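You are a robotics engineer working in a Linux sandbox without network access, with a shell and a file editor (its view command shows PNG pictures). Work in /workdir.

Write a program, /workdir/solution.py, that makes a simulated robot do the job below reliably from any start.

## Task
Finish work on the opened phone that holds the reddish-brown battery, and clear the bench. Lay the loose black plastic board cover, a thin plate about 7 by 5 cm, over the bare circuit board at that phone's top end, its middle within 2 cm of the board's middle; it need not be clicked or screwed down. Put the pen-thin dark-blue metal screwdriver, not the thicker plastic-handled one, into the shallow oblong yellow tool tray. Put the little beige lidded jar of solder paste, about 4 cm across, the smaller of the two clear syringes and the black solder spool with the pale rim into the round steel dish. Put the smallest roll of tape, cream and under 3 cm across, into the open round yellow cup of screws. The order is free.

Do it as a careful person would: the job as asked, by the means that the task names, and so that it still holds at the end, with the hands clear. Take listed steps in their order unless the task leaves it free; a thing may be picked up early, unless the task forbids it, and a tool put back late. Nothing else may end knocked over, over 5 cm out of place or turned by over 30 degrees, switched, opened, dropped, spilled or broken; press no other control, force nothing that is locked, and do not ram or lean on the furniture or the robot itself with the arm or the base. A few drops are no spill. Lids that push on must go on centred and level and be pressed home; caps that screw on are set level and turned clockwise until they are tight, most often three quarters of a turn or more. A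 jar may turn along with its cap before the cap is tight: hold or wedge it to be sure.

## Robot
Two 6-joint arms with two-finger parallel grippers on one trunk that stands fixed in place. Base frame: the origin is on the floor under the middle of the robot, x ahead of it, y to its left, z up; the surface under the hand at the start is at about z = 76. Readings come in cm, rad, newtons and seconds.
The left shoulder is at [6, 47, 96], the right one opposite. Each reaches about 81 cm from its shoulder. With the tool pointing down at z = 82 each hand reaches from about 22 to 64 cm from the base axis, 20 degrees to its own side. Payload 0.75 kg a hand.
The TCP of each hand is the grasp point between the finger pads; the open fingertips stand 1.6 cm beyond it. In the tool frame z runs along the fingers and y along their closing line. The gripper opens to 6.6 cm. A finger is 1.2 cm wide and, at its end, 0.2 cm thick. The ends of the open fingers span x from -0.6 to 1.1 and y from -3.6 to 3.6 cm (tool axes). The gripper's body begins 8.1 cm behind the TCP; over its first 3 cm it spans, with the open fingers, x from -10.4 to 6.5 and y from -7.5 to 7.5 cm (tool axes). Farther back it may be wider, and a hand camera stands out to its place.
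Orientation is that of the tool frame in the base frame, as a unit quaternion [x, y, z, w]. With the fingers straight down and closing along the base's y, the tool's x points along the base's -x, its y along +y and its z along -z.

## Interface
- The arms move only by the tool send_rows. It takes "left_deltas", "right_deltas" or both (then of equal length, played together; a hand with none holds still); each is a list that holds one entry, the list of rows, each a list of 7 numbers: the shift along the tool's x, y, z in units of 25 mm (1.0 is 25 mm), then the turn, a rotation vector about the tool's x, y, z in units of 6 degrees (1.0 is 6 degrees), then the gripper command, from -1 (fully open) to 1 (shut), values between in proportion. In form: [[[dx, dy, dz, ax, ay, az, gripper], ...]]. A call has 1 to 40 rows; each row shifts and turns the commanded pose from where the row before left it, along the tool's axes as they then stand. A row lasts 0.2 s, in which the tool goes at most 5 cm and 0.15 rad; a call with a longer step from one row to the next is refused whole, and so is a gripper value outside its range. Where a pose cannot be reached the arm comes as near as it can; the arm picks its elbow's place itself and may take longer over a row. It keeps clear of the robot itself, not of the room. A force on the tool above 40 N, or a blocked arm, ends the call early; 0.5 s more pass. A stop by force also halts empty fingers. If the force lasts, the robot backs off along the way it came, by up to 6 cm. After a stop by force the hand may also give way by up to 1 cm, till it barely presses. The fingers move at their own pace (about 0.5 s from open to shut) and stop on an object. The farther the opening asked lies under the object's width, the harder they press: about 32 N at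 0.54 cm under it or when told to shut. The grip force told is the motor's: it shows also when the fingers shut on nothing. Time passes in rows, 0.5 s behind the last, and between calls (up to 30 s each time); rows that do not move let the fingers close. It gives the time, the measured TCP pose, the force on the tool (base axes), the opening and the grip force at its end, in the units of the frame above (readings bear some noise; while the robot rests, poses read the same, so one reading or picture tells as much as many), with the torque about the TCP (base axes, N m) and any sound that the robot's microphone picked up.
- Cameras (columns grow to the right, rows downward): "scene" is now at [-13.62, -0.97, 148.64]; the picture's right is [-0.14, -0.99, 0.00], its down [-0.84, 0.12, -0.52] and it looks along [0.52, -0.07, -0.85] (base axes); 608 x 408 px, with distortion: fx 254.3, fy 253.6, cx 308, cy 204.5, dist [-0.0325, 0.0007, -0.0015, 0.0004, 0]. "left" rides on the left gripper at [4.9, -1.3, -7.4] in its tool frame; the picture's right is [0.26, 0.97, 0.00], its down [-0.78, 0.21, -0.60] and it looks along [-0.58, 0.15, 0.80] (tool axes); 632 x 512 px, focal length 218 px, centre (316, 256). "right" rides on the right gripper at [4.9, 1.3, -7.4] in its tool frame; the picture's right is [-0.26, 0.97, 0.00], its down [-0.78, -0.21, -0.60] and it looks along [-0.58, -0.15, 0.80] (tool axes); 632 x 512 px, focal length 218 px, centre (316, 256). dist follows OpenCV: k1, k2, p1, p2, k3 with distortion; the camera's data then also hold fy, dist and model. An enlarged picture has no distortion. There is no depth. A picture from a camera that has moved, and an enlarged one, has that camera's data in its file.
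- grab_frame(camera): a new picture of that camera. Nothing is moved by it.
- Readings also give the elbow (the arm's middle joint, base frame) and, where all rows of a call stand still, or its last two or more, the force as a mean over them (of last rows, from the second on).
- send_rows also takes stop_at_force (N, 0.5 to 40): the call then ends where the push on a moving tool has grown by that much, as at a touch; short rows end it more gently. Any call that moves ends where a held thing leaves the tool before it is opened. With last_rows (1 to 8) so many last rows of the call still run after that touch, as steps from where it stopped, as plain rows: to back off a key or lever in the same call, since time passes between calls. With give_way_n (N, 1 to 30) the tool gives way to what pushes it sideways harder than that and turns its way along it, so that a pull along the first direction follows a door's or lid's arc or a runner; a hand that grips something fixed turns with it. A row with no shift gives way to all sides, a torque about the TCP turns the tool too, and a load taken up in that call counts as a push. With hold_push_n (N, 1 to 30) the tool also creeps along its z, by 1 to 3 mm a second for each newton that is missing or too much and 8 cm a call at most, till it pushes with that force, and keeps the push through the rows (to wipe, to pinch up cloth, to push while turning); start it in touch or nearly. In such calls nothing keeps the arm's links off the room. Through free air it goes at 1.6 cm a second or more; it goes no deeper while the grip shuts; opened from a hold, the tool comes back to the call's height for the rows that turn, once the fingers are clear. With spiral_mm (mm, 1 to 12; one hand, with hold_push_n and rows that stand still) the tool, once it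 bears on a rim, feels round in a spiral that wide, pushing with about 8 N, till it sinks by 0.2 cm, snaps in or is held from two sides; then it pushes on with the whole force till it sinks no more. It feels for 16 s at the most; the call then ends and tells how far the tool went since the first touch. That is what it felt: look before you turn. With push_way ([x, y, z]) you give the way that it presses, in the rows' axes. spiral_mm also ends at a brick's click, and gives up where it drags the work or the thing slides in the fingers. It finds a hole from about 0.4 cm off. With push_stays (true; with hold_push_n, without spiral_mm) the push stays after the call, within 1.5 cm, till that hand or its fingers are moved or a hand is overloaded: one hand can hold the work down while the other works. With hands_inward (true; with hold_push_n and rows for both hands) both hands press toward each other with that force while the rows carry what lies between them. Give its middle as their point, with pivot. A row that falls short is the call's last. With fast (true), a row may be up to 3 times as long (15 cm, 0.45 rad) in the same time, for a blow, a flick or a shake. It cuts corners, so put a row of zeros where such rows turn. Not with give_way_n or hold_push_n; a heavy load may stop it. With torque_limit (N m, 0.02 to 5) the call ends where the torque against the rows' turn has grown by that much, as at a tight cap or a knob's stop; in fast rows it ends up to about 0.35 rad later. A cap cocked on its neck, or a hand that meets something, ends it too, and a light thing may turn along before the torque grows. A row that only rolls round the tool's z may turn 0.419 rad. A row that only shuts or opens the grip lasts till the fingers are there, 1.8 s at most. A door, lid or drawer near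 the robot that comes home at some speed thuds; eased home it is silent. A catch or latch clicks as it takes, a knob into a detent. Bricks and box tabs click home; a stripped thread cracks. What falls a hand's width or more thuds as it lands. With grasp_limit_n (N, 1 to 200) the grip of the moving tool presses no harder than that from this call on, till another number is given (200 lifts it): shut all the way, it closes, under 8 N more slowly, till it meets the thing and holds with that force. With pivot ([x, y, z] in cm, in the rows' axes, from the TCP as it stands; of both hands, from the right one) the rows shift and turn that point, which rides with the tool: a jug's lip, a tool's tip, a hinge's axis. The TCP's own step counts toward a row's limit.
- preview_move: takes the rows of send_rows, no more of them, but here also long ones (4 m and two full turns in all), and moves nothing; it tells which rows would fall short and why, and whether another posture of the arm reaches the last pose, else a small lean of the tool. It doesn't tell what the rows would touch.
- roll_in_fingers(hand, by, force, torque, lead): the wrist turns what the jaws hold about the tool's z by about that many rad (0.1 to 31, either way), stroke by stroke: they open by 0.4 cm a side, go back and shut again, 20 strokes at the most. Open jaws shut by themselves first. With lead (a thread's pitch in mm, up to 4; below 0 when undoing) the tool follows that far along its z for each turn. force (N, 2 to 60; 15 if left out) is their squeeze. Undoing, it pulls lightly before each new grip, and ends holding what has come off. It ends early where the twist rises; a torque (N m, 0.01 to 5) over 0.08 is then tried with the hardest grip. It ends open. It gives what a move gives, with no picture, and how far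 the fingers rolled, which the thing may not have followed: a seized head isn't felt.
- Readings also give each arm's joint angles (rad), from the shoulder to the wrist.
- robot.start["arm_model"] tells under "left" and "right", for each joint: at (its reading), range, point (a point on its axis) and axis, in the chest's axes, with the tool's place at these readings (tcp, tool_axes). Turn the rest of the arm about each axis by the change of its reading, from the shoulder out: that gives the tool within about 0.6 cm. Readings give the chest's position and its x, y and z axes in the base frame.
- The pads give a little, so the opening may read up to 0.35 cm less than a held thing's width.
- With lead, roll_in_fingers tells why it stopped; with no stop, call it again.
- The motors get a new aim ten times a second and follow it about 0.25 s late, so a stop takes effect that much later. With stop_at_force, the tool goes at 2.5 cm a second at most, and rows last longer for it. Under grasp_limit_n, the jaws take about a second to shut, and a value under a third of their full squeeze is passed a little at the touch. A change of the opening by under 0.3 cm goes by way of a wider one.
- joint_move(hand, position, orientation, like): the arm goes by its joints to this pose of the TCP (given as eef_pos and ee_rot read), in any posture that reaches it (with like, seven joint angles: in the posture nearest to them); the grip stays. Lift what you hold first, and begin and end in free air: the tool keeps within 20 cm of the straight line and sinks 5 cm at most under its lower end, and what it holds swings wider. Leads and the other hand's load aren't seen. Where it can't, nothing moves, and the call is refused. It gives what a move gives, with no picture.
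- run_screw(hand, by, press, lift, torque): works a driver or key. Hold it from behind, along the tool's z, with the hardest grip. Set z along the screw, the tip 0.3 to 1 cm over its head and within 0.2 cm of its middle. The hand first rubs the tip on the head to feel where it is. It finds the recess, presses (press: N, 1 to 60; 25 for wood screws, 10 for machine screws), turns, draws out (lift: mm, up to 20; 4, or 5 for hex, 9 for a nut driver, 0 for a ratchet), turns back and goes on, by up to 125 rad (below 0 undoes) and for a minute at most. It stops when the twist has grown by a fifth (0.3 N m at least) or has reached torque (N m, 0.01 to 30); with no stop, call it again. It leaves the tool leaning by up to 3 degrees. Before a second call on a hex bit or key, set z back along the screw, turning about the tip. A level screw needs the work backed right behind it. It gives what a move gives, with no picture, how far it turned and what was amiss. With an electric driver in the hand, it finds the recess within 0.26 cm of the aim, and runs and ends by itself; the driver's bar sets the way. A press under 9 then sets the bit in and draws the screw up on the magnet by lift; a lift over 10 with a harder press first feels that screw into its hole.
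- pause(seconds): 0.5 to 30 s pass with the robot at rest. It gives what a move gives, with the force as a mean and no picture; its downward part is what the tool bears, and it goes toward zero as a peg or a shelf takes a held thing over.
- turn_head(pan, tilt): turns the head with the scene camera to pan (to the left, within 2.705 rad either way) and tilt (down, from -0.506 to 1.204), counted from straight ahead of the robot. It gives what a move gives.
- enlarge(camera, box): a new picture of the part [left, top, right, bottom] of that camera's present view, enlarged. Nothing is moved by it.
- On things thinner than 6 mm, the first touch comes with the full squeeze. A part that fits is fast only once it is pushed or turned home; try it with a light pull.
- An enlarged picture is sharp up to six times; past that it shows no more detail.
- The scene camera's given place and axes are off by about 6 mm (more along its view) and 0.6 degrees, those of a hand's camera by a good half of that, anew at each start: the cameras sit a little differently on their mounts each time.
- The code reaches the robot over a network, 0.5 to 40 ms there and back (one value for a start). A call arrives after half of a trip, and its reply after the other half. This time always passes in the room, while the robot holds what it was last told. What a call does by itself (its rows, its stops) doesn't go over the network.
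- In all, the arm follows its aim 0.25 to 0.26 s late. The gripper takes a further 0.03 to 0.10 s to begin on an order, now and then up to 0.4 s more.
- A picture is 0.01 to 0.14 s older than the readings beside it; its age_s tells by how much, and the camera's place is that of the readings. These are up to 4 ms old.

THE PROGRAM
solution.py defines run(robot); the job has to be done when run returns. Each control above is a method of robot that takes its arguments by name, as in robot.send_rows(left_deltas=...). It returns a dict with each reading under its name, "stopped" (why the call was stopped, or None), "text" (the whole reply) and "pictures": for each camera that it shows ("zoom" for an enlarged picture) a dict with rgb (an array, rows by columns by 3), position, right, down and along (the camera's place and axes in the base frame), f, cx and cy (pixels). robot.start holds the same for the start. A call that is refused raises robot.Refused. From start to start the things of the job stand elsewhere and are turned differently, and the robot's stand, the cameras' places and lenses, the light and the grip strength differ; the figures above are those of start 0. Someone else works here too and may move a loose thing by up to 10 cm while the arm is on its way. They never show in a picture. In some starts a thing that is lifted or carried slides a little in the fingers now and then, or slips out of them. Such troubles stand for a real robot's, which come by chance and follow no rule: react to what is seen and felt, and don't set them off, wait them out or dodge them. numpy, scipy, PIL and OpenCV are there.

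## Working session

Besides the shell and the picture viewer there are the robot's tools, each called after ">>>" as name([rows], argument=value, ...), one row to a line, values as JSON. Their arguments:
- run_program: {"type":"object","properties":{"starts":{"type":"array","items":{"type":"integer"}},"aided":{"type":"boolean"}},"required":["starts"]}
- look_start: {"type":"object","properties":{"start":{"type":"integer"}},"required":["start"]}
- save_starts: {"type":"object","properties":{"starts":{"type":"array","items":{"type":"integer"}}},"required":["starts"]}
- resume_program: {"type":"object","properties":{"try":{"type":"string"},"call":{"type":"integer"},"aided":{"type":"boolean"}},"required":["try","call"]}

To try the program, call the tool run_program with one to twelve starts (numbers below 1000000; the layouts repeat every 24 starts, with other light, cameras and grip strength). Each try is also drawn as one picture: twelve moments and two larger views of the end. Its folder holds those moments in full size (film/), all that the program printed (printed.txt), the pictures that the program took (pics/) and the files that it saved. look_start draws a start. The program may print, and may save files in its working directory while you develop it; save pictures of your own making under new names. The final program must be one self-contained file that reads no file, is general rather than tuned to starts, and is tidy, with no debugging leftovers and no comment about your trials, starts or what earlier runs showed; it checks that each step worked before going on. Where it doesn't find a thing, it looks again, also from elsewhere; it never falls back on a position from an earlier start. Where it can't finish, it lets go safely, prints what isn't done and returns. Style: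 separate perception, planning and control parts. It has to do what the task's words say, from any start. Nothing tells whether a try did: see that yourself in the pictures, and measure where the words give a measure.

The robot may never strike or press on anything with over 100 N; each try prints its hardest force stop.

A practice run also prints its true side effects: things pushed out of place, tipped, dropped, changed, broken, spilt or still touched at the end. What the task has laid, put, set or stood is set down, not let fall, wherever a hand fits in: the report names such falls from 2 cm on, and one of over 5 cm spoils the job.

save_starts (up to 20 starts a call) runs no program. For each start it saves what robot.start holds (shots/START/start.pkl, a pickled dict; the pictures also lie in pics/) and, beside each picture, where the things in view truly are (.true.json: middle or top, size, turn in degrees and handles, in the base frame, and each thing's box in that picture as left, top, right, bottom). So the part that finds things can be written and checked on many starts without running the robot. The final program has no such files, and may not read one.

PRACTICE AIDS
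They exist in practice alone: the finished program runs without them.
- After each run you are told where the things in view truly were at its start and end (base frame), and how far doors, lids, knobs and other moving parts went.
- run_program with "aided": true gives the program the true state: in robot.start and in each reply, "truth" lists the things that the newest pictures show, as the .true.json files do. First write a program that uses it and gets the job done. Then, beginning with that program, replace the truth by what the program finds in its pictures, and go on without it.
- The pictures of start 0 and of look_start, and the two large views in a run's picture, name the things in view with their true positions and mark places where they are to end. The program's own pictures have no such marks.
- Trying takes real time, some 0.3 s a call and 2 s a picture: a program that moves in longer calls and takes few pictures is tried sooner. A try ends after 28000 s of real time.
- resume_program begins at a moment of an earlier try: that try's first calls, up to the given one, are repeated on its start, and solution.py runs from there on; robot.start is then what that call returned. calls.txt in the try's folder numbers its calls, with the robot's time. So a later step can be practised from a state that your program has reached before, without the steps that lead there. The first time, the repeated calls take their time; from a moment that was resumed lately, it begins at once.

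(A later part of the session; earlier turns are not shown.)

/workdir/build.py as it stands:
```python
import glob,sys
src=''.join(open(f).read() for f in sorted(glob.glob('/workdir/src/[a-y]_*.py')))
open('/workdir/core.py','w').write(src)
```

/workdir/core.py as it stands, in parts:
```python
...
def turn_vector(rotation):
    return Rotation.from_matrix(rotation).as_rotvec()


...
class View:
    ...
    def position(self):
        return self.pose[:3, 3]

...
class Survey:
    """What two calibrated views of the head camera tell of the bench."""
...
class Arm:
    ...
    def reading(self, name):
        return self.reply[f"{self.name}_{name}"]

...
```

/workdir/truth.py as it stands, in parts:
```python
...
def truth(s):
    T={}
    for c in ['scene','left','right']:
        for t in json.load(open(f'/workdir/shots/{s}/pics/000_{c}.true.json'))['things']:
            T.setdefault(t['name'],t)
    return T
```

```bash
cd /workdir; cp solution.py v/probe_solution.py; cat > harness.py <<'E'
"""dev harness: logging round core.py"""
import sys, time, pickle, os, traceback, importlib.util
import numpy as np, cv2
np.set_printoptions(precision=2,suppress=True,linewidth=200)
def load():
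    spec=importlib.util.spec_from_file_location('core','/workdir/core.py'); C=importlib.util.module_from_spec(spec); sys.modules['core']=C; spec.loader.exec_module(C); return C
def describe(T):
    z=T[:3,2]; return '%s tilt %.1f->%d xh %.1f'%(T[:3,3].round(2),np.degrees(np.arccos(np.clip(-z[2],-1,1))),np.degrees(np.arctan2(z[1],z[0])),np.degrees(np.arctan2(T[1,0],T[0,0])))
def th(t): return 'None' if t is None else '%s %s yaw %.1f pitch %.1f sc %.2f'%(t.kind.name,t.position.round(2),np.degrees(t.yaw),np.degrees(t.pitch),t.score)
def pack(v): return (cv2.imencode('.jpg',v.rgb,[1,97,cv2.IMWRITE_JPEG_SAMPLING_FACTOR,cv2.IMWRITE_JPEG_SAMPLING_FACTOR_444])[1],v.lens,v.pose,cv2.imencode('.png',v.free)[1])
NAMES={'board cover','opened phone','solder paste jar','steel dish','precision screwdriver','tool tray','solder spool','small tape roll','screw cup','small syringe'}
class Spy:
    def __init__(s,robot,log): s._r=robot; s._log=log; s.n=0; s.t=0; s.truth={}; s.start=robot.start; s.Refused=robot.Refused
    def __getattr__(s,name):
        f=getattr(s._r,name)
        def call(**k):
            s.n+=1
            try: r=f(**k)
            except s._r.Refused as e: s._log('REFUSED',name,e); raise
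            s.t=r.get('t',s.t)
            for t in r.get('truth') or []:
                if 'centre' in t: s.truth[t['name']]=(s.n,t)
            if r.get('stopped'): s._log('STOPPED',name,r['stopped'])
            for line in r.get('text','').splitlines():
                if 'sound' in line.lower() or 'hear' in line.lower(): s._log('SOUND',line[:200])
            return r
        return call
def instrument(C,robot):
    out=open('log.txt','w',buffering=1); store=open('store.pkl','wb')
    def log(*a): print('[%d %.0f]'%(spy.n,spy.t),*a,file=out)
    def keep(**k): pickle.dump(dict(k,n=spy.n),store); store.flush()
    spy=Spy(robot,log); state={'survey':0}
    def wrap(cls,name,after=None,before=None):
        f=getattr(cls,name)
        def g(*a,**k):
            if before: before(*a,**k)
            t=time.process_time()
            try: r=f(*a,**k)
            except C.Trouble as e: log('TROUBLE in',name,':',e); raise
            if after: after(r,time.process_time()-t,*a,**k)
            return r
        setattr(cls,name,g)
    def follow(r,t,arm,way,*a,**k):
        g=np.asarray(way)[-1]; p=arm.pose
        log('  move',arm.name,describe(g),'off',(p[:3,3]-g[:3,3]).round(2),np.degrees(C.turn_vector(p[:3,:3]@g[:3,:3].T)).round(1),'F',arm.reading('ft_force'),'gap',arm.gap)
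    wrap(C.Arm,'follow',follow)
    wrap(C.Arm,'set_gap',lambda r,t,arm,*a,**k:log('  grip',arm.name,a,'->',arm.gap,arm.reading('gripper_force'),describe(arm.pose),'F',arm.reading('ft_force')))
    def placed(r,t,cam,view,gap,survey,*a,**k):
        e=cam.arm.error
        log('  look',cam.arm.name,'FAILED' if r is None else '',getattr(C.register,'info',None),'err',e.shift,np.degrees(C.turn_vector(e.rotation)).round(1),'at',describe(cam.arm.pose),'%.1fs'%t)
        keep(what='look',hand=cam.arm.name,view=pack(r or view),ok=r is not None,gap=gap,mount=cam.mount,given=cam.given_mount,tool=cam.arm.pose,read=cam.arm.read_pose,survey=state['survey'],truth={k:v[1] for k,v in spy.truth.items() if v[0]==spy.n})
    wrap(C.HandCamera,'place',placed)
    def tr(t):
        c=[(v[0],v[1]['centre'],v[1].get('yaw'),v[1].get('tilt')) for k,v in spy.truth.items() if t is not None and k.split()[-1]==t.kind.name.split()[-1] and k in NAMES]
        return c or ''
    def seen(tag):
        def after(r,t,gl,a,*b,**k):
            log('  '+tag,th(r),'| from',th(a) if hasattr(a,'kind') else a.name,tr(r),'%.1fs'%t)
            if r is not None: keep(what='seen',tag=tag,kind=r.kind.name,position=r.position,yaw=r.yaw,pitch=r.pitch,score=r.score)
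        return after
    for n in ('confirm','find','find_near','held'):
        if hasattr(C.Glance,n): wrap(C.Glance,n,seen(n))
    def surveyed(r,t,sv,left,right,*a):
        state['survey']+=1; keep(what='survey',views=[pack(left),pack(right)],index=state['survey']); log('SURVEY',state['survey'],'gain',sv.gain,'%.1fs'%t)
    wrap(C.Survey,'__init__',surveyed)
    f0=C.Survey.find
    def find(sv,kind):
        new=kind not in sv.things; r=f0(sv,kind)
        if new: log('  found',th(r) if r else kind.name+' NONE',[round(float(x.score),2) for x in getattr(sv.finder,'info',[])])
        return r
    C.Survey.find=find
    wrap(C.Head,'first_look',lambda r,t,h:(keep(what='room',points=r[0].astype(np.float16)),log('head error',h.error.round(4),len(r[0]),'%.1fs'%t)))
    def planned(r,t,pl,arms,thing,target,*a):
        log('PLAN',thing.kind.name,r[0].name,'costs %.2f %.2f'%(r[1].cost,r[2].cost),'pick',describe(r[1].tool),'put',describe(r[2].tool),r[2].thing[:3,3]-target.position,'%.1fs'%t)
    wrap(C.Planner,'transfer',planned)
    pickle.dump({k:v for k,v in robot.start.items()},open('start.pkl','wb'))
    C.dev_log=log
    return spy
def run(robot,entry=None):
    C=load(); spy=instrument(C,robot); t=time.time()
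    try: (entry or (lambda C,r:C.run(r)))(C,spy)
    except Exception: C.dev_log(traceback.format_exc()); print(traceback.format_exc()[-600:])
    C.dev_log('END real %.0f cpu %.0f'%(time.time()-t,time.process_time()))
E
cat > solution.py <<'E'
import sys
sys.path.insert(0,'/workdir')
import harness
def run(robot):
    harness.run(robot)
E
python3 build.py; python3 -c "import core"
```

```text
(no output)
```

>>> run_program(starts=[0], aided=true)

```text
start 0: the program ran to its end; ended at 357 s after 262 calls; force stops 0; side effects: eject pin was pushed out of place; paste jar/cap is still touched; solder spool is still touched; picture: runs/011_start0/film.png
truly, at the start (base frame, cm): board cover middle [30.0, 4.0, 76.1], turned -90.0 degrees; opened phone middle [38.8, 10.8, 76.4], turned -125.0 degrees; solder paste jar middle [26.5, 12.0, 77.4], turned -90.0 degrees; steel dish middle [27.8, -6.1, 77.8], turned -167.0 degrees; precision screwdriver middle [40.2, 0.4, 76.5], turned 68.0 degrees; tool tray middle [41.8, -8.6, 76.7], turned -90.0 degrees; solder spool middle [54.6, 0.9, 77.5], turned -90.0 degrees; small tape roll middle [36.4, 0.3, 76.5], turned -89.0 degrees; screw cup middle [41.2, 23.7, 77.7], turned -90.0 degrees; earbud middle [37.0, 29.8, 104.9], turned -92.0 degrees; neckband pod middle [33.1, 31.0, 102.9], turned 138.0 degrees; earbud wire middle [36.9, 30.0, 110.2]; charging cable middle [40.8, 34.0, 104.4]; phone plug middle [45.5, 31.3, 91.8], turned 116.0 degrees; charging cable middle [47.1, 32.2, 107.0]; charging cable middle [47.9, 33.1, 104.8]
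truly, at the end (base frame, cm): board cover middle [43.0, 8.0, 76.8], turned -125.0 degrees; opened phone middle [39.0, 11.0, 76.4], turned -124.0 degrees; solder paste jar middle [1.2, 27.2, 102.1], turned -81.0 degrees; steel dish middle [27.8, -6.0, 77.8], turned -167.0 degrees; precision screwdriver middle [41.7, -8.7, 77.2], turned 127.0 degrees; tool tray middle [41.8, -8.6, 76.7], turned -90.0 degrees; small syringe middle [28.1, -3.7, 76.8], turned -79.0 degrees; solder spool middle [2.6, -26.9, 102.5], turned -30.0 degrees; small tape roll middle [41.6, 23.5, 77.1], turned -25.0 degrees; screw cup middle [41.1, 23.6, 77.7], turned -90.0 degrees; lid middle [1.2, 26.8, 103.1], turned -81.0 degrees; neckband pod middle [33.1, 31.0, 102.9], turned 138.0 degrees; earbud middle [37.0, 29.8, 104.9], turned -92.0 degrees; neckband earphones middle [34.2, 30.7, 118.6]; earbud wire middle [36.9, 30.0, 110.2]; iron cord middle [26.2, -21.4, 75.6]
truly, parts that move: heat dial turns from -110 (shut) to 110 (open) degrees: -110 at the start, -110 to -110 on the way, -110 at the end; right bench drawer slides from 0 (shut) to 277 (open) mm: 0 at the start, 0 to 0 on the way, 0 at the end; phone power key slides from 0 (shut) to 1 (open) mm: -0 at the start, -0 to -0 on the way, -0 at the end; syringe plunger slides from 0 (shut) to 25 (open) mm: -0 at the start, -0 to -0 on the way, 0 at the end
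the right hand's view does not match the bench
the left hand's view does not match the bench
```

```bash
cd /workdir; cut -c1-210 runs/011_start0/log.txt
```

```text
[2 9]   move left [  3.  26. 104.] tilt 0.0->-98 xh 82.6 off [ 0.01  0.15 -0.19] [0.3 0.1 0.1] F [-1.1, -12.0, 5.0] gap 6.58
[4 14]   move right [  3. -26. 104.] tilt 0.0->-81 xh -82.6 off [ 0.13 -0.15 -0.02] [-0.   0.2 -0.3] F [-1.1, 12.2, 7.4] gap 6.59
[34 24] SURVEY 1 gain [0.82 0.8  0.78] 1.3s
[34 24] head error [-0.26  0.64 -0.8   0.01 -0.    0.01] 535355 9.6s
[34 24]   look left  (446, 232, 302) err [-0.47 -0.34  0.03] [-4.7  2.3  4.5] at [  2.54  25.81 103.84] tilt 5.0->-116 xh 87.3 0.5s
[34 24]   look right FAILED (446, 232, 302) err [0. 0. 0.] [0. 0. 0.] at [  3.13 -26.15 103.98] tilt 0.2->-176 xh -82.9 0.0s
[34 24]   found steel dish [27.78 -6.06 76.  ] yaw 0.0 pitch 0.0 sc 0.73 [0.73]
[34 24]   found screw cup [41.18 23.62 76.  ] yaw 0.0 pitch 0.0 sc 0.27 [0.27, 0.17]
[34 24]   found board cover [29.97  4.03 76.  ] yaw 90.0 pitch 0.0 sc 0.58 [0.58, 0.12]
[34 24]   found opened phone [38.79 10.76 76.  ] yaw 325.2 pitch 0.0 sc 0.56 [0.56, 0.37]
[34 24]   found tool tray [41.73 -8.55 76.  ] yaw -0.3 pitch 0.0 sc 0.56 [0.56]
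[34 24] PLAN board cover left costs 0.54 0.93 pick [29.97  3.45 77.37] tilt 10.0->89 xh 90.0 put [42.65  7.38 78.27] tilt 10.0->55 xh 55.2 [ 4.19 -2.91  0.9 ] 1.1s
[35 40]   grip left (6.5,) -> 6.58 0.1 [  2.5   26.05 103.85] tilt 5.1->-115 xh 87.0 F [-1.1, -3.9, -0.3]
[36 45]   move left [29.97  3.45 82.37] tilt 10.0->89 xh 90.0 off [-0.04  0.38 -0.88] [ 0.9  0.4 -0.1] F [-1.7, 2.5, 5.5] gap 6.58
[37 45]   look left  (503, 306, 363) err [-0.39 -0.03 -0.19] [-3.9  3.4  5.6] at [30.01  4.14 81.27] tilt 11.8->98 xh 90.6 0.7s
[37 45]   confirm board cover [29.98  4.05 76.  ] yaw 90.0 pitch 0.0 sc 0.59 | from board cover [29.97  4.03 76.  ] yaw 90.0 pitch 0.0 sc 0.58 [(37, [30.0, 4.0, 76.1], -90.0, 0)] 0.0s
[38 47]   move left [29.98  3.47 78.87] tilt 10.0->90 xh 90.0 off [-0.18 -0.14  0.07] [ 0.2  0.2 -0.2] F [0.2, 0.9, 4.8] gap 6.58
[39 48]   move left [29.98  3.47 78.87] tilt 10.0->90 xh 90.0 off [-0.08  0.05 -0.26] [ 0.1 -0.  -0.2] F [5.4, -14.4, -0.4] gap 6.58
[40 49]   move left [29.98  3.47 78.87] tilt 10.0->90 xh 90.0 off [-0.07  0.13 -0.18] [ 0.4  0.1 -0. ] F [-5.8, 11.2, -2.4] gap 6.58
[41 50]   move left [29.98  3.47 78.87] tilt 10.0->90 xh 90.0 off [-0.02  0.07 -0.16] [0.2 0.  0.1] F [5.4, -11.5, -3.5] gap 6.58
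[42 50]   look left  (366, 250, 197) err [-0.38  0.04 -0.13] [-3.8  3.4  5.8] at [29.98  3.61 78.76] tilt 10.3->90 xh 90.4 0.4s
[43 52]   move left [29.98  3.47 77.37] tilt 10.0->90 xh 90.0 off [-0.08 -0.04  0.22] [-0.3 -0.1  0. ] F [1.0, -2.4, 4.4] gap 6.58
[44 54]   grip left (0, 12) -> 5.0 9.4 [29.83  3.4  77.55] tilt 9.6->90 xh 89.8 F [-2.2, 4.8, 7.5]
[45 59]   move left [42.61  7.32 82.36] tilt 9.6->55 xh 55.1 off [-0.13  0.05 -0.11] [ 0.1 -0.   0.3] F [-14.7, 18.9, 0.9] gap 5.0
[46 59]   look left  (229, 179, 152) err [-0.25  0.07 -0.3 ] [-4.8  2.9  5.1] at [42.61  7.4  82.08] tilt 9.3->48 xh 54.9 0.7s
[46 59]   confirm opened phone [38.74 10.81 76.  ] yaw 324.9 pitch 0.0 sc 0.22 | from opened phone [38.79 10.76 76.  ] yaw 325.2 pitch 0.0 sc 0.56 [(46, [38.8, 10.8, 76.4], -125.0, 0)] 0.1s
[47 60]   move left [42.61  7.32 82.36] tilt 9.6->55 xh 55.1 off [0.04 0.01 0.02] [-0.3 -0.1 -0.2] F [-15.3, 21.9, 1.2] gap 5.0
[48 60]   look left  (248, 194, 165) err [-0.28  0.04 -0.3 ] [-4.8  2.8  5. ] at [42.62  7.3  82.37] tilt 9.5->53 xh 54.8 0.5s
[49 63]   move left [42.61  7.32 79.05] tilt 9.6->55 xh 55.1 off [-0.22  0.03 -0.16] [0.1 0.2 0.2] F [3.0, -4.0, 5.3] gap 5.0
[50 64]   move left [42.61  7.32 79.05] tilt 9.6->55 xh 55.1 off [ 0.02  0.03 -0.1 ] [0.3 0.4 0.1] F [-15.3, 19.6, 2.6] gap 5.0
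[51 64]   move left [42.61  7.32 79.05] tilt 9.6->55 xh 55.1 off [-0.05 -0.09 -0.14] [ 0.1  0.3 -0.2] F [11.3, -14.0, -3.9] gap 5.0
[52 65]   move left [42.61  7.32 79.05] tilt 9.6->55 xh 55.1 off [-0.1   0.17 -0.44] [0.2 0.5 0.2] F [16.5, -22.7, -5.5] gap 5.0
[53 66]   move left [42.61  7.32 79.05] tilt 9.6->55 xh 55.1 off [ 0.07 -0.03  0.03] [ 0.1 -0.4  0.2] F [11.8, -15.1, -5.8] gap 5.0
[54 66]   look left  (166, 121, 106) err [-0.27  0.09 -0.32] [-4.8  2.8  5.3] at [42.68  7.33 79.05] tilt 10.0->54 xh 55.6 0.4s
[55 67]   move left [42.61  7.32 78.45] tilt 9.6->55 xh 55.1 off [ 0.   -0.04  0.04] [-0.1  0.1 -0.1] F [-11.0, 13.9, 3.5] gap 5.0
[56 68]   grip left (5.55,) -> 5.62 0.1 [42.57  7.31 78.37] tilt 9.5->57 xh 54.9 F [-11.4, 16.1, 2.0]
[57 70]   move left [42.57  7.31 83.37] tilt 9.5->57 xh 54.9 off [-0.08 -0.02 -0.2 ] [-0.1  0.4  0. ] F [-0.4, 0.3, -9.1] gap 5.62
[58 70]   look left  (303, 239, 197) err [-0.29  0.06 -0.27] [-4.8  2.8  4.9] at [42.47  7.26 83.22] tilt 9.2->58 xh 54.5 0.7s
[59 77]   move left [  3.  26. 104.] tilt 0.0->-98 xh 82.6 off [0.23 0.23 0.8 ] [-2.1 -0.3 -0. ] F [-0.2, -11.7, 4.6] gap 5.62
[71 81] SURVEY 2 gain [0.79 0.78 0.76] 1.2s
[71 81]   found steel dish [27.78 -6.06 76.  ] yaw 0.0 pitch 0.0 sc 0.75 [0.75]
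[71 81]   found screw cup [41.18 23.62 76.  ] yaw 0.0 pitch 0.0 sc 0.26 [0.26, 0.17]
[71 81]   found screwdriver [40.48  0.28 76.5 ] yaw 337.9 pitch 0.0 sc 0.62 [0.62, 0.49, 0.38]
[71 81]   found tool tray [41.73 -8.55 76.  ] yaw -0.3 pitch 0.0 sc 0.57 [0.57]
[71 81] PLAN screwdriver right costs 0.49 0.17 pick [42.12 -0.61 77.7 ] tilt 10.0->67 xh 157.9 put [43.21 -7.44 78.61] tilt 0.0->0 xh -143.3 [0.   0.   1.39] 4.7s
[72 95]   grip right (2.4,) -> 2.41 0.1 [  3.04 -26.34 103.96] tilt 0.3->112 xh -82.5 F [-1.5, 1.1, -2.0]
[73 100]   move right [42.12 -0.61 82.7 ] tilt 10.0->67 xh 157.9 off [-0.14 -0.17 -1.  ] [-0.7  0.6 -0.2] F [4.1, 6.1, 5.7] gap 2.41
[74 100]   look right  (422, 225, 265) err [ 0.24 -0.37 -0.19] [-1.4  0.7 -2.1] at [42.22 -1.15 81.51] tilt 7.6->68 xh 155.6 0.8s
[74 100]   confirm screwdriver [40.4   0.37 76.5 ] yaw 337.6 pitch 0.0 sc 0.65 | from screwdriver [40.48  0.28 76.5 ] yaw 337.9 pitch 0.0 sc 0.62 [(74, [40.2, 0.4, 76.5], 68.0, 1)] 0.1s
[75 103]   move right [42.03 -0.53 79.2 ] tilt 10.0->67 xh 157.6 off [-0.43  0.2  -0.02] [-0.4  0.2 -0.1] F [3.1, 4.3, 5.4] gap 2.41
[76 104]   move right [42.03 -0.53 79.2 ] tilt 10.0->67 xh 157.6 off [-0.1  -0.15 -0.45] [0.  0.1 0.3] F [4.7, 5.8, 0.5] gap 2.41
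[77 105]   move right [42.03 -0.53 79.2 ] tilt 10.0->67 xh 157.6 off [-0.11 -0.28 -0.37] [-0.6  0.2 -0.2] F [-11.4, -15.1, -2.4] gap 2.41
[78 106]   move right [42.03 -0.53 79.2 ] tilt 10.0->67 xh 157.6 off [ 0.   -0.07 -0.04] [-0.3  0.1 -0.2] F [-11.1, -14.8, -2.2] gap 2.41
[79 106]   look right  (258, 121, 148) err [ 0.2  -0.33 -0.23] [-1.3  0.8 -2. ] at [41.99 -0.56 79.12] tilt 9.7->67 xh 157.5 0.4s
[80 107]   move right [42.03 -0.53 77.7 ] tilt 10.0->67 xh 157.6 off [-0.07 -0.04  0.17] [-0.4  0.3  0.1] F [-5.2, -6.7, 4.4] gap 2.41
[81 108]   move right [42.03 -0.53 77.7 ] tilt 10.0->67 xh 157.6 off [-0.07 -0.04  0.16] [-0.4  0.3  0.1] F [-4.3, -6.5, 5.0] gap 2.41
[82 109]   move right [42.03 -0.53 77.7 ] tilt 10.0->67 xh 157.6 off [0.07 0.15 0.  ] [ 0.1 -0.2  0.1] F [-1.3, -3.3, 6.0] gap 2.4
[83 110]   move right [42.03 -0.53 77.7 ] tilt 10.0->67 xh 157.6 off [0.08 0.16 0.  ] [ 0.4 -0.2  0.1] F [9.9, 13.7, 3.4] gap 2.42
[84 110]   move right [42.03 -0.53 77.7 ] tilt 10.0->67 xh 157.6 off [ 0.06  0.12 -0.01] [ 0.3 -0.1 -0. ] F [15.3, 21.1, 1.1] gap 2.37
[85 112]   grip right (0, 15) -> 0.75 19.8 [41.94 -0.69 77.6 ] tilt 9.5->69 xh 157.6 F [7.0, 8.4, 0.7]
[86 118]   move right [43.19 -7.45 84.15] tilt 0.5->-81 xh -143.4 off [-0.72 -0.6  -1.56] [-1.8  2.  -0.1] F [2.4, 4.5, -6.7] gap 0.75
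[87 118]   look right  (227, 137, 139) err [ 0.18 -0.32 -0.17] [-1.3  0.  -2.2] at [42.45 -8.04 82.66] tilt 2.5->-118 xh -143.7 0.6s
[87 118]   confirm tool tray [41.67 -8.58 76.  ] yaw -0.3 pitch 0.0 sc 0.31 | from tool tray [41.73 -8.55 76.  ] yaw -0.3 pitch 0.0 sc 0.57 [(87, [41.8, -8.6, 76.7], -90.0, 0)] 0.1s
[88 120]   move right [43.19 -7.45 84.15] tilt 0.5->-81 xh -143.4 off [ 0.    0.12 -0.2 ] [ 0.1 -0.1 -0.3] F [-3.7, -3.3, -8.7] gap 0.75
[89 121]   move right [43.19 -7.45 84.15] tilt 0.5->-81 xh -143.4 off [0.06 0.08 0.03] [ 0.1 -0.1  0.4] F [10.2, 13.0, -6.1] gap 0.75
[90 121]   look right  (254, 130, 134) err [ 0.17 -0.35 -0.19] [-1.1  0.1 -2.2] at [43.24 -7.4  84.16] tilt 0.3->-74 xh -143.1 0.5s
[91 124]   move right [43.19 -7.45 79.14] tilt 0.5->-81 xh -143.4 off [ 0.14  0.08 -0.04] [ 0.  -0.2  0.3] F [0.0, -1.5, 4.7] gap 0.75
[92 125]   move right [43.19 -7.45 79.14] tilt 0.5->-81 xh -143.4 off [-0.03  0.11 -0.16] [0.3 0.  0.3] F [15.1, 16.2, -7.0] gap 0.75
[93 126]   move right [43.19 -7.45 79.14] tilt 0.5->-81 xh -143.4 off [0.16 0.22 0.28] [ 0.1 -0.2 -0.2] F [-3.4, -3.8, -9.1] gap 0.75
[94 126]   move right [43.19 -7.45 79.14] tilt 0.5->-81 xh -143.4 off [0.18 0.18 0.28] [ 0.6 -0.4 -0.2] F [18.5, 21.4, -6.0] gap 0.75
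[95 128]   move right [43.19 -7.45 79.14] tilt 0.5->-81 xh -143.4 off [ 0.06  0.01 -0.01] [ 0.3 -0.2 -0.2] F [5.8, 5.5, 4.6] gap 0.75
[96 128]   look right  (145, 56, 65) err [ 0.16 -0.32 -0.15] [-1.4  0.1 -2.3] at [43.24 -7.4  79.16] tilt 0.6->-56 xh -143.6 0.3s
[97 129]   move right [43.19 -7.45 78.54] tilt 0.5->-81 xh -143.4 off [0.08 0.02 0.13] [ 0.2 -0.3 -0. ] F [4.5, 5.3, 5.5] gap 0.75
[98 130]   grip right (1.4500000000000002,) -> 1.43 0.0 [43.09 -7.63 78.33] tilt 1.0->-105 xh -143.4 F [-13.0, -12.2, 2.9]
[99 132]   move right [43.09 -7.63 83.33] tilt 1.0->-105 xh -143.4 off [-0.2  -0.28 -0.29] [-0.3  0.3  0.1] F [-2.5, -2.0, -9.2] gap 1.43
[100 132]   look right  (252, 137, 142) err [ 0.16 -0.31 -0.19] [-1.2  0.2 -2.2] at [42.89 -7.9  83.  ] tilt 1.3->-120 xh -143.2 0.7s
[101 138]   move right [  3. -26. 104.] tilt 0.0->-81 xh -82.6 off [ 0.08 -0.23  0.62] [ 1.7  0.4 -0.1] F [-1.9, 12.5, 6.0] gap 1.43
[113 142] SURVEY 3 gain [0.79 0.78 0.76] 1.7s
[113 142]   found steel dish [27.78 -6.04 76.  ] yaw 0.0 pitch 0.0 sc 0.75 [0.75]
[113 142]   found screw cup [41.2  23.62 76.  ] yaw 0.0 pitch 0.0 sc 0.27 [0.27, 0.17]
[113 142]   found small tape roll [36.14 -0.14 76.  ] yaw 0.0 pitch 0.0 sc 0.88 [0.88, 0.2, 0.17, 0.24, 0.18]
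[113 142]   found tool tray [41.71 -8.55 76.  ] yaw -0.3 pitch 0.0 sc 0.56 [0.56]
[113 142] PLAN small tape roll left costs 0.48 3.49 pick [35.97 -0.02 78.03] tilt 27.0->-35 xh 144.0 put [41.31 23.54 79.68] tilt 27.0->24 xh -156.0 [0.3  0.   1.65] 5.9s
[114 154]   grip left (4.16,) -> 4.18 0.0 [  3.15  26.51 104.92] tilt 2.6->-90 xh 82.6 F [-0.2, 2.4, -2.4]
[115 159]   move left [35.97 -0.02 83.03] tilt 27.0->-35 xh 144.0 off [ 0.02 -0.01  0.16] [-0.2  0.1 -0.1] F [1.4, -3.6, 5.9] gap 4.18
[116 159]   look left  (398, 280, 302) err [ 0.23  0.59 -0.09] [-4.4  3.9  5.9] at [36.51  0.5  83.38] tilt 25.9->-36 xh 145.1 0.6s
[116 159]   confirm small tape roll [36.14 -0.13 76.  ] yaw 0.0 pitch 0.0 sc 0.87 | from small tape roll [36.14 -0.14 76.  ] yaw 0.0 pitch 0.0 sc 0.88 [(116, [36.2, -0.2, 76.5], -86.0, 0)] 0.0s
[117 161]   move left [35.97 -0.   79.53] tilt 27.0->-35 xh 144.0 off [ 0.09 -0.02 -0.02] [0.  0.3 0.4] F [2.2, -3.5, 4.8] gap 4.18
[118 161]   look left  (226, 166, 159) err [ 0.3   0.69 -0.06] [-4.4  4.1  6.1] at [36.13  0.08 79.54] tilt 26.6->-35 xh 144.7 0.5s
[119 163]   move left [35.97 -0.   78.03] tilt 27.0->-35 xh 144.0 off [-0.02  0.    0.1 ] [ 0.  -0.2  0.1] F [0.6, -0.3, 6.3] gap 4.18
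[120 166]   grip left (0, 10) -> 2.64 9.2 [35.91  0.05 77.95] tilt 27.1->-35 xh 143.8 F [-1.0, 1.5, 6.9]
[121 171]   move left [41.24 23.5  83.83] tilt 27.1->24 xh -156.2 off [-0.22  0.11 -0.91] [ 0.5  0.6 -0.3] F [7.9, -10.5, -8.9] gap 2.64
[122 171]   look left  (306, 263, 219) err [-0.68  0.91 -0.66] [-4.6  2.3  6.6] at [40.04 23.83 82.32] tilt 28.3->24 xh -155.9 0.6s
[122 171]   confirm screw cup [41.18 23.76 76.  ] yaw 0.0 pitch 0.0 sc 0.29 | from screw cup [41.2  23.62 76.  ] yaw 0.0 pitch 0.0 sc 0.27 [(122, [41.2, 23.7, 77.7], -90.0, 0)] 0.0s
[123 173]   move left [41.24 23.5  83.83] tilt 27.1->24 xh -156.2 off [-0.12 -0.04 -0.02] [ 0.3  0.2 -0.2] F [-0.2, 1.4, -8.5] gap 2.64
[124 173]   look left  (331, 279, 250) err [-0.69  0.81 -0.64] [-4.8  2.2  6.4] at [41.11 23.36 83.83] tilt 27.0->23 xh -156.7 0.5s
[125 176]   move left [41.24 23.5  80.2 ] tilt 27.1->24 xh -156.2 off [ 0.23 -0.06  0.2 ] [-0.5 -0.3 -0.1] F [1.2, -2.8, 5.9] gap 2.64
[126 177]   move left [41.24 23.5  80.2 ] tilt 27.1->24 xh -156.2 off [ 0.02 -0.19  0.01] [-0.4 -0.5 -0.1] F [1.0, -1.1, 4.3] gap 2.64
[127 178]   move left [41.24 23.5  80.2 ] tilt 27.1->24 xh -156.2 off [-0.13 -0.1  -0.08] [-0.3 -0.1  0.2] F [-6.0, 6.3, 4.5] gap 2.64
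[128 178]   move left [41.24 23.5  80.2 ] tilt 27.1->24 xh -156.2 off [-0.07  0.15 -0.09] [0.6 0.4 0.2] F [-8.4, 9.1, 1.8] gap 2.64
[129 179]   move left [41.24 23.5  80.2 ] tilt 27.1->24 xh -156.2 off [ 0.03  0.15 -0.03] [ 0.6  0.3 -0.2] F [7.1, -8.7, -8.8] gap 2.64
[130 179]   look left  (212, 178, 137) err [-0.69  0.94 -0.59] [-4.5  2.1  6.8] at [41.26 23.77 80.22] tilt 27.4->26 xh -156.4 0.4s
[131 181]   move left [41.24 23.5  79.6 ] tilt 27.1->24 xh -156.2 off [ 0.08  0.02 -0.03] [-0.1 -0.3  0.1] F [1.2, -2.6, 5.4] gap 2.64
[132 182]   grip left (3.21,) -> 3.23 0.0 [41.31 23.52 79.53] tilt 27.3->23 xh -155.9 F [-4.4, 4.5, 6.9]
[133 184]   move left [41.31 23.52 84.53] tilt 27.3->23 xh -155.9 off [-0.14 -0.03 -0.11] [-0.2  0.3 -0.2] F [-0.2, 0.7, -9.6] gap 3.22
[134 184]   look left  (375, 304, 256) err [-0.66  0.77 -0.64] [-4.8  2.3  6.3] at [41.2  23.32 84.37] tilt 26.5->22 xh -156.4 0.6s
[135 191]   move left [  3.  26. 104.] tilt 0.0->-98 xh 82.6 off [0.22 0.07 0.26] [-0.8 -0.3  0.6] F [-0.7, -13.1, 4.1] gap 3.22
[147 195] SURVEY 4 gain [0.79 0.78 0.76] 1.3s
[147 195]   found steel dish [27.78 -6.06 76.  ] yaw 0.0 pitch 0.0 sc 0.75 [0.75]
[147 195]   found screw cup [41.1  23.49 76.  ] yaw 0.0 pitch 0.0 sc 0.31 [0.31, 0.14]
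[147 195]   found small syringe [49.97  0.32 77.46] yaw 2.3 pitch 18.3 sc 0.67 [0.67, 0.34, 0.34, 0.46, 0.32]
[147 195]   found tool tray [41.73 -8.55 76.  ] yaw -0.3 pitch 0.0 sc 0.55 [0.55]
[147 195] PLAN small syringe right costs 0.54 0.52 pick [49.48 -0.12 78.5 ] tilt 26.9->51 xh 2.3 put [27.33 -3.98 77.87] tilt 0.0->0 xh 11.5 [-0.3   2.1   0.65] 5.6s
[148 213]   grip right (2.45,) -> 2.43 0.0 [  3.08 -26.58 104.7 ] tilt 1.8->102 xh -82.6 F [-1.4, 2.8, 1.3]
[149 220]   move right [49.48 -0.12 83.5 ] tilt 26.9->51 xh 2.3 off [0.08 0.02 0.26] [-0.4 -0.2 -0.3] F [3.1, 3.9, 5.1] gap 2.43
[150 220]   look right  (332, 238, 188) err [ 0.1  -0.28 -0.3 ] [-0.4  1.3 -1.8] at [49.5  -0.07 83.65] tilt 26.6->53 xh 2.3 0.7s
[150 220]   confirm small syringe [50.18  0.32 77.46] yaw 1.8 pitch 18.3 sc 0.11 | from small syringe [49.97  0.32 77.46] yaw 2.3 pitch 18.3 sc 0.67 [(150, [50.8, 0.3, 77.5], -88.0, 19)] 0.0s
[151 222]   move right [49.69 -0.12 80.  ] tilt 26.9->50 xh 1.8 off [-0.19  0.11 -0.16] [-0.2 -0.3  0.7] F [6.0, 5.2, 5.3] gap 2.43
[152 223]   move right [49.69 -0.12 80.  ] tilt 26.9->50 xh 1.8 off [-0.13 -0.03 -0.09] [ 0.1  0.4 -0.5] F [-13.0, -13.2, -2.2] gap 2.43
[153 224]   move right [49.69 -0.12 80.  ] tilt 26.9->50 xh 1.8 off [0.15 0.12 0.25] [0.5 0.1 0.2] F [-13.2, -11.9, 0.0] gap 2.43
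[154 225]   move right [49.69 -0.12 80.  ] tilt 26.9->50 xh 1.8 off [-0.07 -0.07 -0.25] [-0.4 -0.1  0.1] F [12.0, 12.2, -0.7] gap 2.43
[155 225]   look right  (231, 184, 142) err [ 0.11 -0.29 -0.33] [-0.4  1.4 -1.7] at [49.63 -0.19 79.72] tilt 26.6->50 xh 2.1 0.4s
[156 226]   move right [49.69 -0.12 80.  ] tilt 26.9->50 xh 1.8 off [-0.08  0.1  -0.12] [0.1 0.  0.1] F [-13.7, -13.6, -0.7] gap 2.43
[157 227]   move right [49.69 -0.12 80.  ] tilt 26.9->50 xh 1.8 off [ 0.01  0.03 -0.04] [0.1 0.2 0.3] F [2.6, 3.7, -2.2] gap 2.43
[158 227]   look right  (237, 185, 143) err [ 0.1  -0.27 -0.33] [-0.4  1.4 -1.7] at [49.69 -0.07 79.96] tilt 26.9->51 xh 2.0 0.4s
[159 229]   move right [49.69 -0.12 78.5 ] tilt 26.9->50 xh 1.8 off [ 0.12 -0.09  0.19] [ 0.  -0.5  0.6] F [4.7, 5.6, 4.6] gap 2.43
[160 230]   move right [49.69 -0.12 78.5 ] tilt 26.9->50 xh 1.8 off [-0.01 -0.12 -0.03] [-0.3 -0.3  0.7] F [-17.9, -19.7, 3.9] gap 2.43
[161 230]   move right [49.69 -0.12 78.5 ] tilt 26.9->50 xh 1.8 off [ 0.03 -0.1  -0.03] [-0.4 -0.1  0.1] F [-17.7, -20.2, 3.7] gap 2.43
[162 233]   grip right (0, 12) -> 0.83 17.0 [49.77 -0.08 78.57] tilt 26.6->50 xh 1.9 F [-10.4, -10.6, 2.8]
[163 238]   move right [27.43 -3.96 82.86] tilt 0.3->-105 xh 11.6 off [-0.08 -0.14 -0.92] [-0.8  0.6 -0.2] F [7.7, 15.3, -6.8] gap 0.82
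[164 238]   look right  (465, 409, 365) err [ 0.34 -0.45 -0.12] [-1.2  0.1 -2.1] at [27.59 -4.28 82.16] tilt 1.9->-71 xh 11.0 0.7s
[164 238]   confirm steel dish [27.78 -6.06 76.  ] yaw 0.0 pitch 0.0 sc 0.24 | from steel dish [27.78 -6.06 76.  ] yaw 0.0 pitch 0.0 sc 0.75 [(164, [27.8, -6.1, 77.8], -167.0, 0)] 0.0s
[165 240]   move right [27.43 -3.96 82.86] tilt 0.3->-105 xh 11.6 off [-0.11  0.03 -0.19] [-0.2  0.2 -0.6] F [6.9, 15.7, -5.5] gap 0.82
[166 240]   move right [27.43 -3.96 82.86] tilt 0.3->-105 xh 11.6 off [0.03 0.12 0.12] [ 0.3 -0.2 -0.2] F [9.0, 18.6, -4.6] gap 0.82
[167 241]   move right [27.43 -3.96 82.86] tilt 0.3->-105 xh 11.6 off [-0.01 -0.22 -0.13] [-0.3  0.1  0.3] F [0.6, 3.9, 2.8] gap 0.82
[168 242]   move right [27.43 -3.96 82.86] tilt 0.3->-105 xh 11.6 off [ 0.06 -0.01  0.15] [-0.1 -0.1  0.3] F [-7.9, -18.0, 1.9] gap 0.82
[169 242]   look right  (474, 394, 353) err [ 0.29 -0.47 -0.14] [-1.2  0.2 -2.1] at [27.44 -3.99 83.  ] tilt 0.4->-95 xh 11.9 0.6s
[170 245]   move right [27.43 -3.96 78.49] tilt 0.3->-105 xh 11.6 off [-0.1   0.08 -0.09] [ 0.2 -0.2 -0.1] F [0.8, 4.0, 5.7] gap 0.82
[171 246]   move right [27.43 -3.96 78.49] tilt 0.3->-105 xh 11.6 off [-0.09  0.07 -0.07] [-0.2 -0.   0. ] F [-9.3, -16.8, 2.7] gap 0.82
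[172 246]   move right [27.43 -3.96 78.49] tilt 0.3->-105 xh 11.6 off [0.1  0.04 0.05] [0.1 0.1 0. ] F [8.6, 18.4, -7.5] gap 0.82
[173 247]   move right [27.43 -3.96 78.49] tilt 0.3->-105 xh 11.6 off [0.06 0.06 0.13] [ 0.1 -0.   0.2] F [7.8, 14.7, -7.4] gap 0.82
[174 248]   move right [27.43 -3.96 78.49] tilt 0.3->-105 xh 11.6 off [ 0.   -0.04 -0.04] [-0.2 -0.   0.4] F [2.5, 4.9, 5.4] gap 0.82
[175 248]   look right  (204, 188, 168) err [ 0.29 -0.47 -0.09] [-1.2  0.2 -2.1] at [27.43 -4.   78.5 ] tilt 0.4->-98 xh 12.0 0.3s
[176 249]   move right [27.43 -3.96 77.89] tilt 0.3->-105 xh 11.6 off [0.03 0.07 0.33] [ 0.2 -0.2 -0.2] F [3.3, 4.6, 11.1] gap 0.82
[177 251]   grip right (1.5,) -> 1.48 0.1 [27.49 -3.88 78.23] tilt 0.3->-4 xh 11.4 F [2.9, 5.5, 0.5]
[178 253]   move right [27.49 -3.88 83.23] tilt 0.3->-4 xh 11.4 off [-0.16 -0.05 -0.09] [ 0.2  0.1 -0. ] F [-0.9, -2.9, -9.5] gap 1.48
[179 253]   look right  (448, 389, 348) err [ 0.3  -0.46 -0.16] [-1.2  0.2 -2.1] at [27.34 -3.92 83.07] tilt 0.2->63 xh 11.3 0.6s
[180 259]   move right [  3. -26. 104.] tilt 0.0->-81 xh -82.6 off [ 0.09 -0.45  0.25] [ 0.8 -0.1  0.2] F [-0.2, 13.0, 3.8] gap 1.48
[192 263] SURVEY 5 gain [0.79 0.76 0.76] 1.2s
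[192 263]   found steel dish [27.78 -5.98 76.  ] yaw 0.0 pitch 0.0 sc 0.73 [0.73]
[192 263]   found screw cup [41.08 23.49 76.  ] yaw 0.0 pitch 0.0 sc 0.30 [0.3, 0.14]
[192 263]   found solder spool [55.01  0.38 76.  ] yaw 0.0 pitch 0.0 sc 0.83 [0.83]
[192 263]   found tool tray [41.71 -8.56 76.  ] yaw -0.3 pitch 0.0 sc 0.58 [0.58]
[192 263] PLAN solder spool right costs 0.92 1.95 pick [54.77  0.21 79.02] tilt 39.0->36 xh -144.0 put [29.34 -6.71 79.17] tilt 39.0->-35 xh 144.0 [ 1.8  -0.9   0.15] 2.2s
[193 270]   grip right (5.55,) -> 5.52 0.1 [  3.09 -26.66 104.17] tilt 0.6->75 xh -82.4 F [-2.3, 6.2, 0.3]
[194 276]   move right [54.78  0.21 84.02] tilt 39.0->35 xh -144.0 off [-0.14  0.03 -0.19] [-0.1  0.4 -0.2] F [-2.7, -3.3, 4.4] gap 5.52
[195 276]   look right  (218, 104, 146) err [ 0.18 -0.19 -0.35] [-0.2  1.3 -1.8] at [54.52  0.51 83.64] tilt 38.4->38 xh -145.2 0.5s
[195 276]   confirm solder spool [55.    0.33 76.  ] yaw 0.0 pitch 0.0 sc 0.86 | from solder spool [55.01  0.38 76.  ] yaw 0.0 pitch 0.0 sc 0.83 [(195, [54.7, 0.8, 77.5], -90.0, 0)] 0.0s
[196 278]   move right [54.76  0.15 80.52] tilt 39.0->35 xh -144.0 off [0.03 0.12 0.09] [ 0.5 -0.1 -0.1] F [6.3, 5.7, 5.2] gap 5.52
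[197 279]   move right [54.76  0.15 80.52] tilt 39.0->36 xh -144.0 off [-0.07 -0.17 -0.19] [-0.5  0.2 -0.2] F [-0.5, -1.4, 4.0] gap 5.52
[198 280]   move right [54.76  0.15 80.52] tilt 39.0->36 xh -144.0 off [ 0.02 -0.12 -0.12] [ 0.1  0.2 -0.2] F [-13.1, -14.7, 2.7] gap 5.52
[199 280]   move right [54.76  0.15 80.52] tilt 39.0->35 xh -144.0 off [0.09 0.06 0.18] [ 0.3 -0.1 -0. ] F [-15.1, -16.2, 4.4] gap 5.52
[200 280]   look right  (201, 82, 106) err [ 0.22 -0.2  -0.33] [-0.1  1.2 -1.9] at [54.89  0.2  80.72] tilt 39.4->36 xh -144.2 0.4s
[201 282]   move right [54.76  0.15 80.52] tilt 39.0->36 xh -144.0 off [-0.08  0.07 -0.03] [ 0.   0.1 -0.2] F [5.8, 3.7, 3.9] gap 5.52
[202 282]   look right  (176, 73, 95) err [ 0.22 -0.17 -0.27] [-0.1  1.2 -1.9] at [54.68  0.25 80.55] tilt 39.0->35 xh -144.3 0.4s
[203 284]   move right [54.76  0.15 79.02] tilt 39.0->36 xh -144.0 off [-0.1  -0.01 -0.  ] [ 0.2  0.2 -0.1] F [-9.2, -7.9, 6.5] gap 5.52
[204 285]   grip right (0, 15) -> 4.02 14.8 [54.74  0.1  78.97] tilt 39.0->36 xh -144.1 F [-0.9, 1.1, 4.9]
[205 292]   move right [29.29 -6.69 83.77] tilt 39.0->-35 xh 143.9 off [ 0.07  0.04 -0.89] [-0.6  0.2  0.5] F [-0.2, -3.9, -5.4] gap 4.02
[206 292]   look right FAILED (176, 73, 95) err [ 0.22 -0.17 -0.27] [-0.1  1.2 -1.9] at [29.37 -6.65 82.88] tilt 39.2->-35 xh 144.9 0.1s
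[207 294]   move right [29.37 -6.65 87.88] tilt 39.2->-35 xh 144.9 off [-0.18 -0.27 -1.3 ] [-1.4  0.6 -0.2] F [-0.3, -1.0, -9.1] gap 4.02
[208 294]   look right  (341, 240, 233) err [ 0.55 -0.36  0.12] [-0.1 -1.4 -2.1] at [29.52 -7.11 86.97] tilt 41.6->-36 xh 144.5 1.4s
[209 302]   move right [  3. -26. 104.] tilt 0.0->-81 xh -82.6 off [ 0.14 -0.15  0.37] [ 1.6 -0.3 -0.2] F [-0.3, 12.8, 6.5] gap 4.02
[221 306] SURVEY 6 gain [0.81 0.78 0.78] 1.3s
[221 306]   found steel dish [27.78 -5.96 76.  ] yaw 0.0 pitch 0.0 sc 0.72 [0.72]
[221 306]   found screw cup [41.1  23.49 76.  ] yaw 0.0 pitch 0.0 sc 0.30 [0.3, 0.14]
[221 306]   found solder paste jar [26.44 12.06 76.  ] yaw 0.0 pitch 0.0 sc 0.64 [0.64]
[221 306]   found tool tray [41.71 -8.55 76.  ] yaw -0.3 pitch 0.0 sc 0.57 [0.57]
[221 306] PLAN solder paste jar left costs 0.31 0.22 pick [26.44 12.06 79.41] tilt 20.0->-108 xh 72.0 put [26.58 -7.17 79.56] tilt 20.0->-96 xh 84.0 [-1.2  -1.2   0.15] 4.1s
[222 315]   grip left (4.9,) -> 4.89 0.0 [  3.23  26.4  104.48] tilt 1.3->-72 xh 83.0 F [0.9, -1.9, -0.3]
[223 319]   move left [26.44 12.06 84.41] tilt 20.0->-107 xh 72.0 off [0.08 0.07 0.08] [-0.1 -0.2  0.2] F [1.4, -2.5, 6.0] gap 4.89
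[224 319]   look left  (452, 345, 339) err [ 0.31 -0.26  0.41] [-3.6  2.7  7.3] at [27.49 11.1  85.54] tilt 19.0->-108 xh 73.3 0.8s
[224 319]   confirm solder paste jar [26.47 12.01 76.  ] yaw 0.0 pitch 0.0 sc 0.72 | from solder paste jar [26.44 12.06 76.  ] yaw 0.0 pitch 0.0 sc 0.64 [(224, [26.5, 12.0, 77.4], -90.0, 0)] 0.0s
[225 322]   move left [26.47 12.01 80.91] tilt 20.0->-107 xh 72.0 off [ 0.16  0.   -0.1 ] [ 0.2 -0.1  0.5] F [1.6, -2.1, 6.2] gap 4.89
[226 322]   move left [26.47 12.01 80.91] tilt 20.0->-107 xh 72.0 off [-0.08  0.06 -0.17] [ 0.   0.2 -0.3] F [5.4, -10.3, -5.8] gap 4.89
[227 323]   move left [26.47 12.01 80.91] tilt 20.0->-107 xh 72.0 off [-0.07  0.2  -0.19] [ 0.4  0.3 -0.2] F [-1.7, 1.4, -9.4] gap 4.89
[228 324]   move left [26.47 12.01 80.91] tilt 20.0->-107 xh 72.0 off [-0.14 -0.02 -0.08] [ 0.1  0.2 -0.1] F [3.0, -3.1, -8.0] gap 4.89
[229 324]   look left  (173, 147, 127) err [ 0.54 -0.18  0.38] [-3.1  2.   8. ] at [26.57 12.07 80.8 ] tilt 19.2->-106 xh 72.5 0.3s
[230 326]   move left [26.47 12.01 79.41] tilt 20.0->-107 xh 72.0 off [ 0.03 -0.03  0.02] [0.3 0.2 0.2] F [-0.2, -1.6, 5.5] gap 4.89
[231 328]   grip left (0, 15) -> 3.42 15.6 [26.55 12.01 79.32] tilt 19.9->-108 xh 72.3 F [2.4, -1.2, 5.6]
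[232 332]   move left [26.59 -7.15 84.12] tilt 19.9->-96 xh 84.3 off [-0.01  0.2  -0.39] [ 0.5  0.1 -0.3] F [-8.7, 20.9, 0.8] gap 3.42
[233 332]   look left  (109, 82, 78) err [ 0.33 -0.12  0.56] [-3.4  4.1  5.9] at [26.37 -6.88 83.91] tilt 20.3->-104 xh 82.5 0.5s
[233 332]   confirm steel dish [27.81 -5.96 76.  ] yaw 0.0 pitch 0.0 sc 0.46 | from steel dish [27.78 -5.96 76.  ] yaw 0.0 pitch 0.0 sc 0.72 [(233, [27.8, -6.0, 77.8], -167.0, 0)] 0.0s
[234 334]   move left [26.59 -7.15 84.12] tilt 19.9->-96 xh 84.3 off [-0.08  0.12 -0.37] [ 0.6  0.4 -0. ] F [9.2, -19.9, -2.3] gap 3.42
[235 335]   move left [26.59 -7.15 84.12] tilt 19.9->-96 xh 84.3 off [-0.07  0.02 -0.53] [0.4 0.2 0.6] F [10.3, -23.4, -4.2] gap 3.42
[236 336]   move left [26.59 -7.15 84.12] tilt 19.9->-96 xh 84.3 off [-0.03  0.06 -0.18] [0.2 0.  0. ] F [7.2, -19.6, -6.8] gap 3.42
[237 337]   move left [26.59 -7.15 84.12] tilt 19.9->-96 xh 84.3 off [-0.02 -0.03  0.25] [-0.1  0.  -0.1] F [2.3, -8.0, -7.7] gap 3.42
[238 337]   look left  (130, 95, 96) err [ 0.34 -0.07  0.52] [-3.4  4.4  5.8] at [26.58 -7.13 84.34] tilt 20.1->-97 xh 84.2 0.5s
[239 338]   move left [26.59 -7.15 84.12] tilt 19.9->-96 xh 84.3 off [-0.06  0.08 -0.13] [-0.   0.   0.3] F [2.8, -3.1, 6.0] gap 3.42
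[240 339]   move left [26.59 -7.15 84.12] tilt 19.9->-96 xh 84.3 off [-0.1   0.08 -0.26] [ 0.4  0.  -0. ] F [-9.0, 19.7, 0.6] gap 3.42
[241 340]   move left [26.59 -7.15 84.12] tilt 19.9->-96 xh 84.3 off [ 0.06 -0.05  0.07] [ 0.1  0.1 -0.2] F [-0.9, -0.1, -8.7] gap 3.42
[242 340]   look left  (136, 106, 99) err [ 0.32 -0.02  0.45] [-3.6  4.3  5.7] at [26.64 -7.15 84.12] tilt 20.0->-96 xh 83.9 0.5s
[243 343]   move left [26.59 -7.15 80.07] tilt 19.9->-96 xh 84.3 off [ 0.16 -0.02  0.21] [ 0.3  0.  -0.3] F [1.9, -4.0, 5.3] gap 3.42
[244 343]   move left [26.59 -7.15 80.07] tilt 19.9->-96 xh 84.3 off [ 0.03  0.07 -0.24] [-0.1 -0.1 -0.1] F [9.6, -22.2, -7.1] gap 3.42
[245 344]   move left [26.59 -7.15 80.07] tilt 19.9->-96 xh 84.3 off [-0.09  0.05 -0.14] [-0.1 -0.1 -0.2] F [-0.9, 2.1, -9.9] gap 3.42
[246 345]   move left [26.59 -7.15 80.07] tilt 19.9->-96 xh 84.3 off [-0.01 -0.01 -0.01] [0.4 0.1 0. ] F [-8.3, 18.7, 2.2] gap 3.42
[247 345]   look left FAILED (136, 106, 99) err [ 0.32 -0.02  0.45] [-3.6  4.3  5.7] at [26.58 -7.15 80.07] tilt 19.6->-96 xh 84.3 0.1s
[248 347]   move left [26.58 -7.15 85.07] tilt 19.6->-96 xh 84.3 off [ 0.   0.2 -0.1] [ 0.2 -0.  -0.2] F [-0.7, 0.3, -9.6] gap 3.42
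[249 347]   look left  (155, 106, 109) err [ 0.3  -0.05  0.51] [-3.6  4.4  5.7] at [26.56 -6.98 85.03] tilt 19.4->-97 xh 84.2 0.7s
[250 353]   move left [  3.  26. 104.] tilt 0.0->-98 xh 82.6 off [0.02 0.17 0.62] [-2.2  0.5 -0.2] F [-1.6, -12.3, 2.5] gap 3.42
[262 356] SURVEY 7 gain [0.81 0.78 0.78] 1.0s
[262 356] END real 555 cpu 109
```

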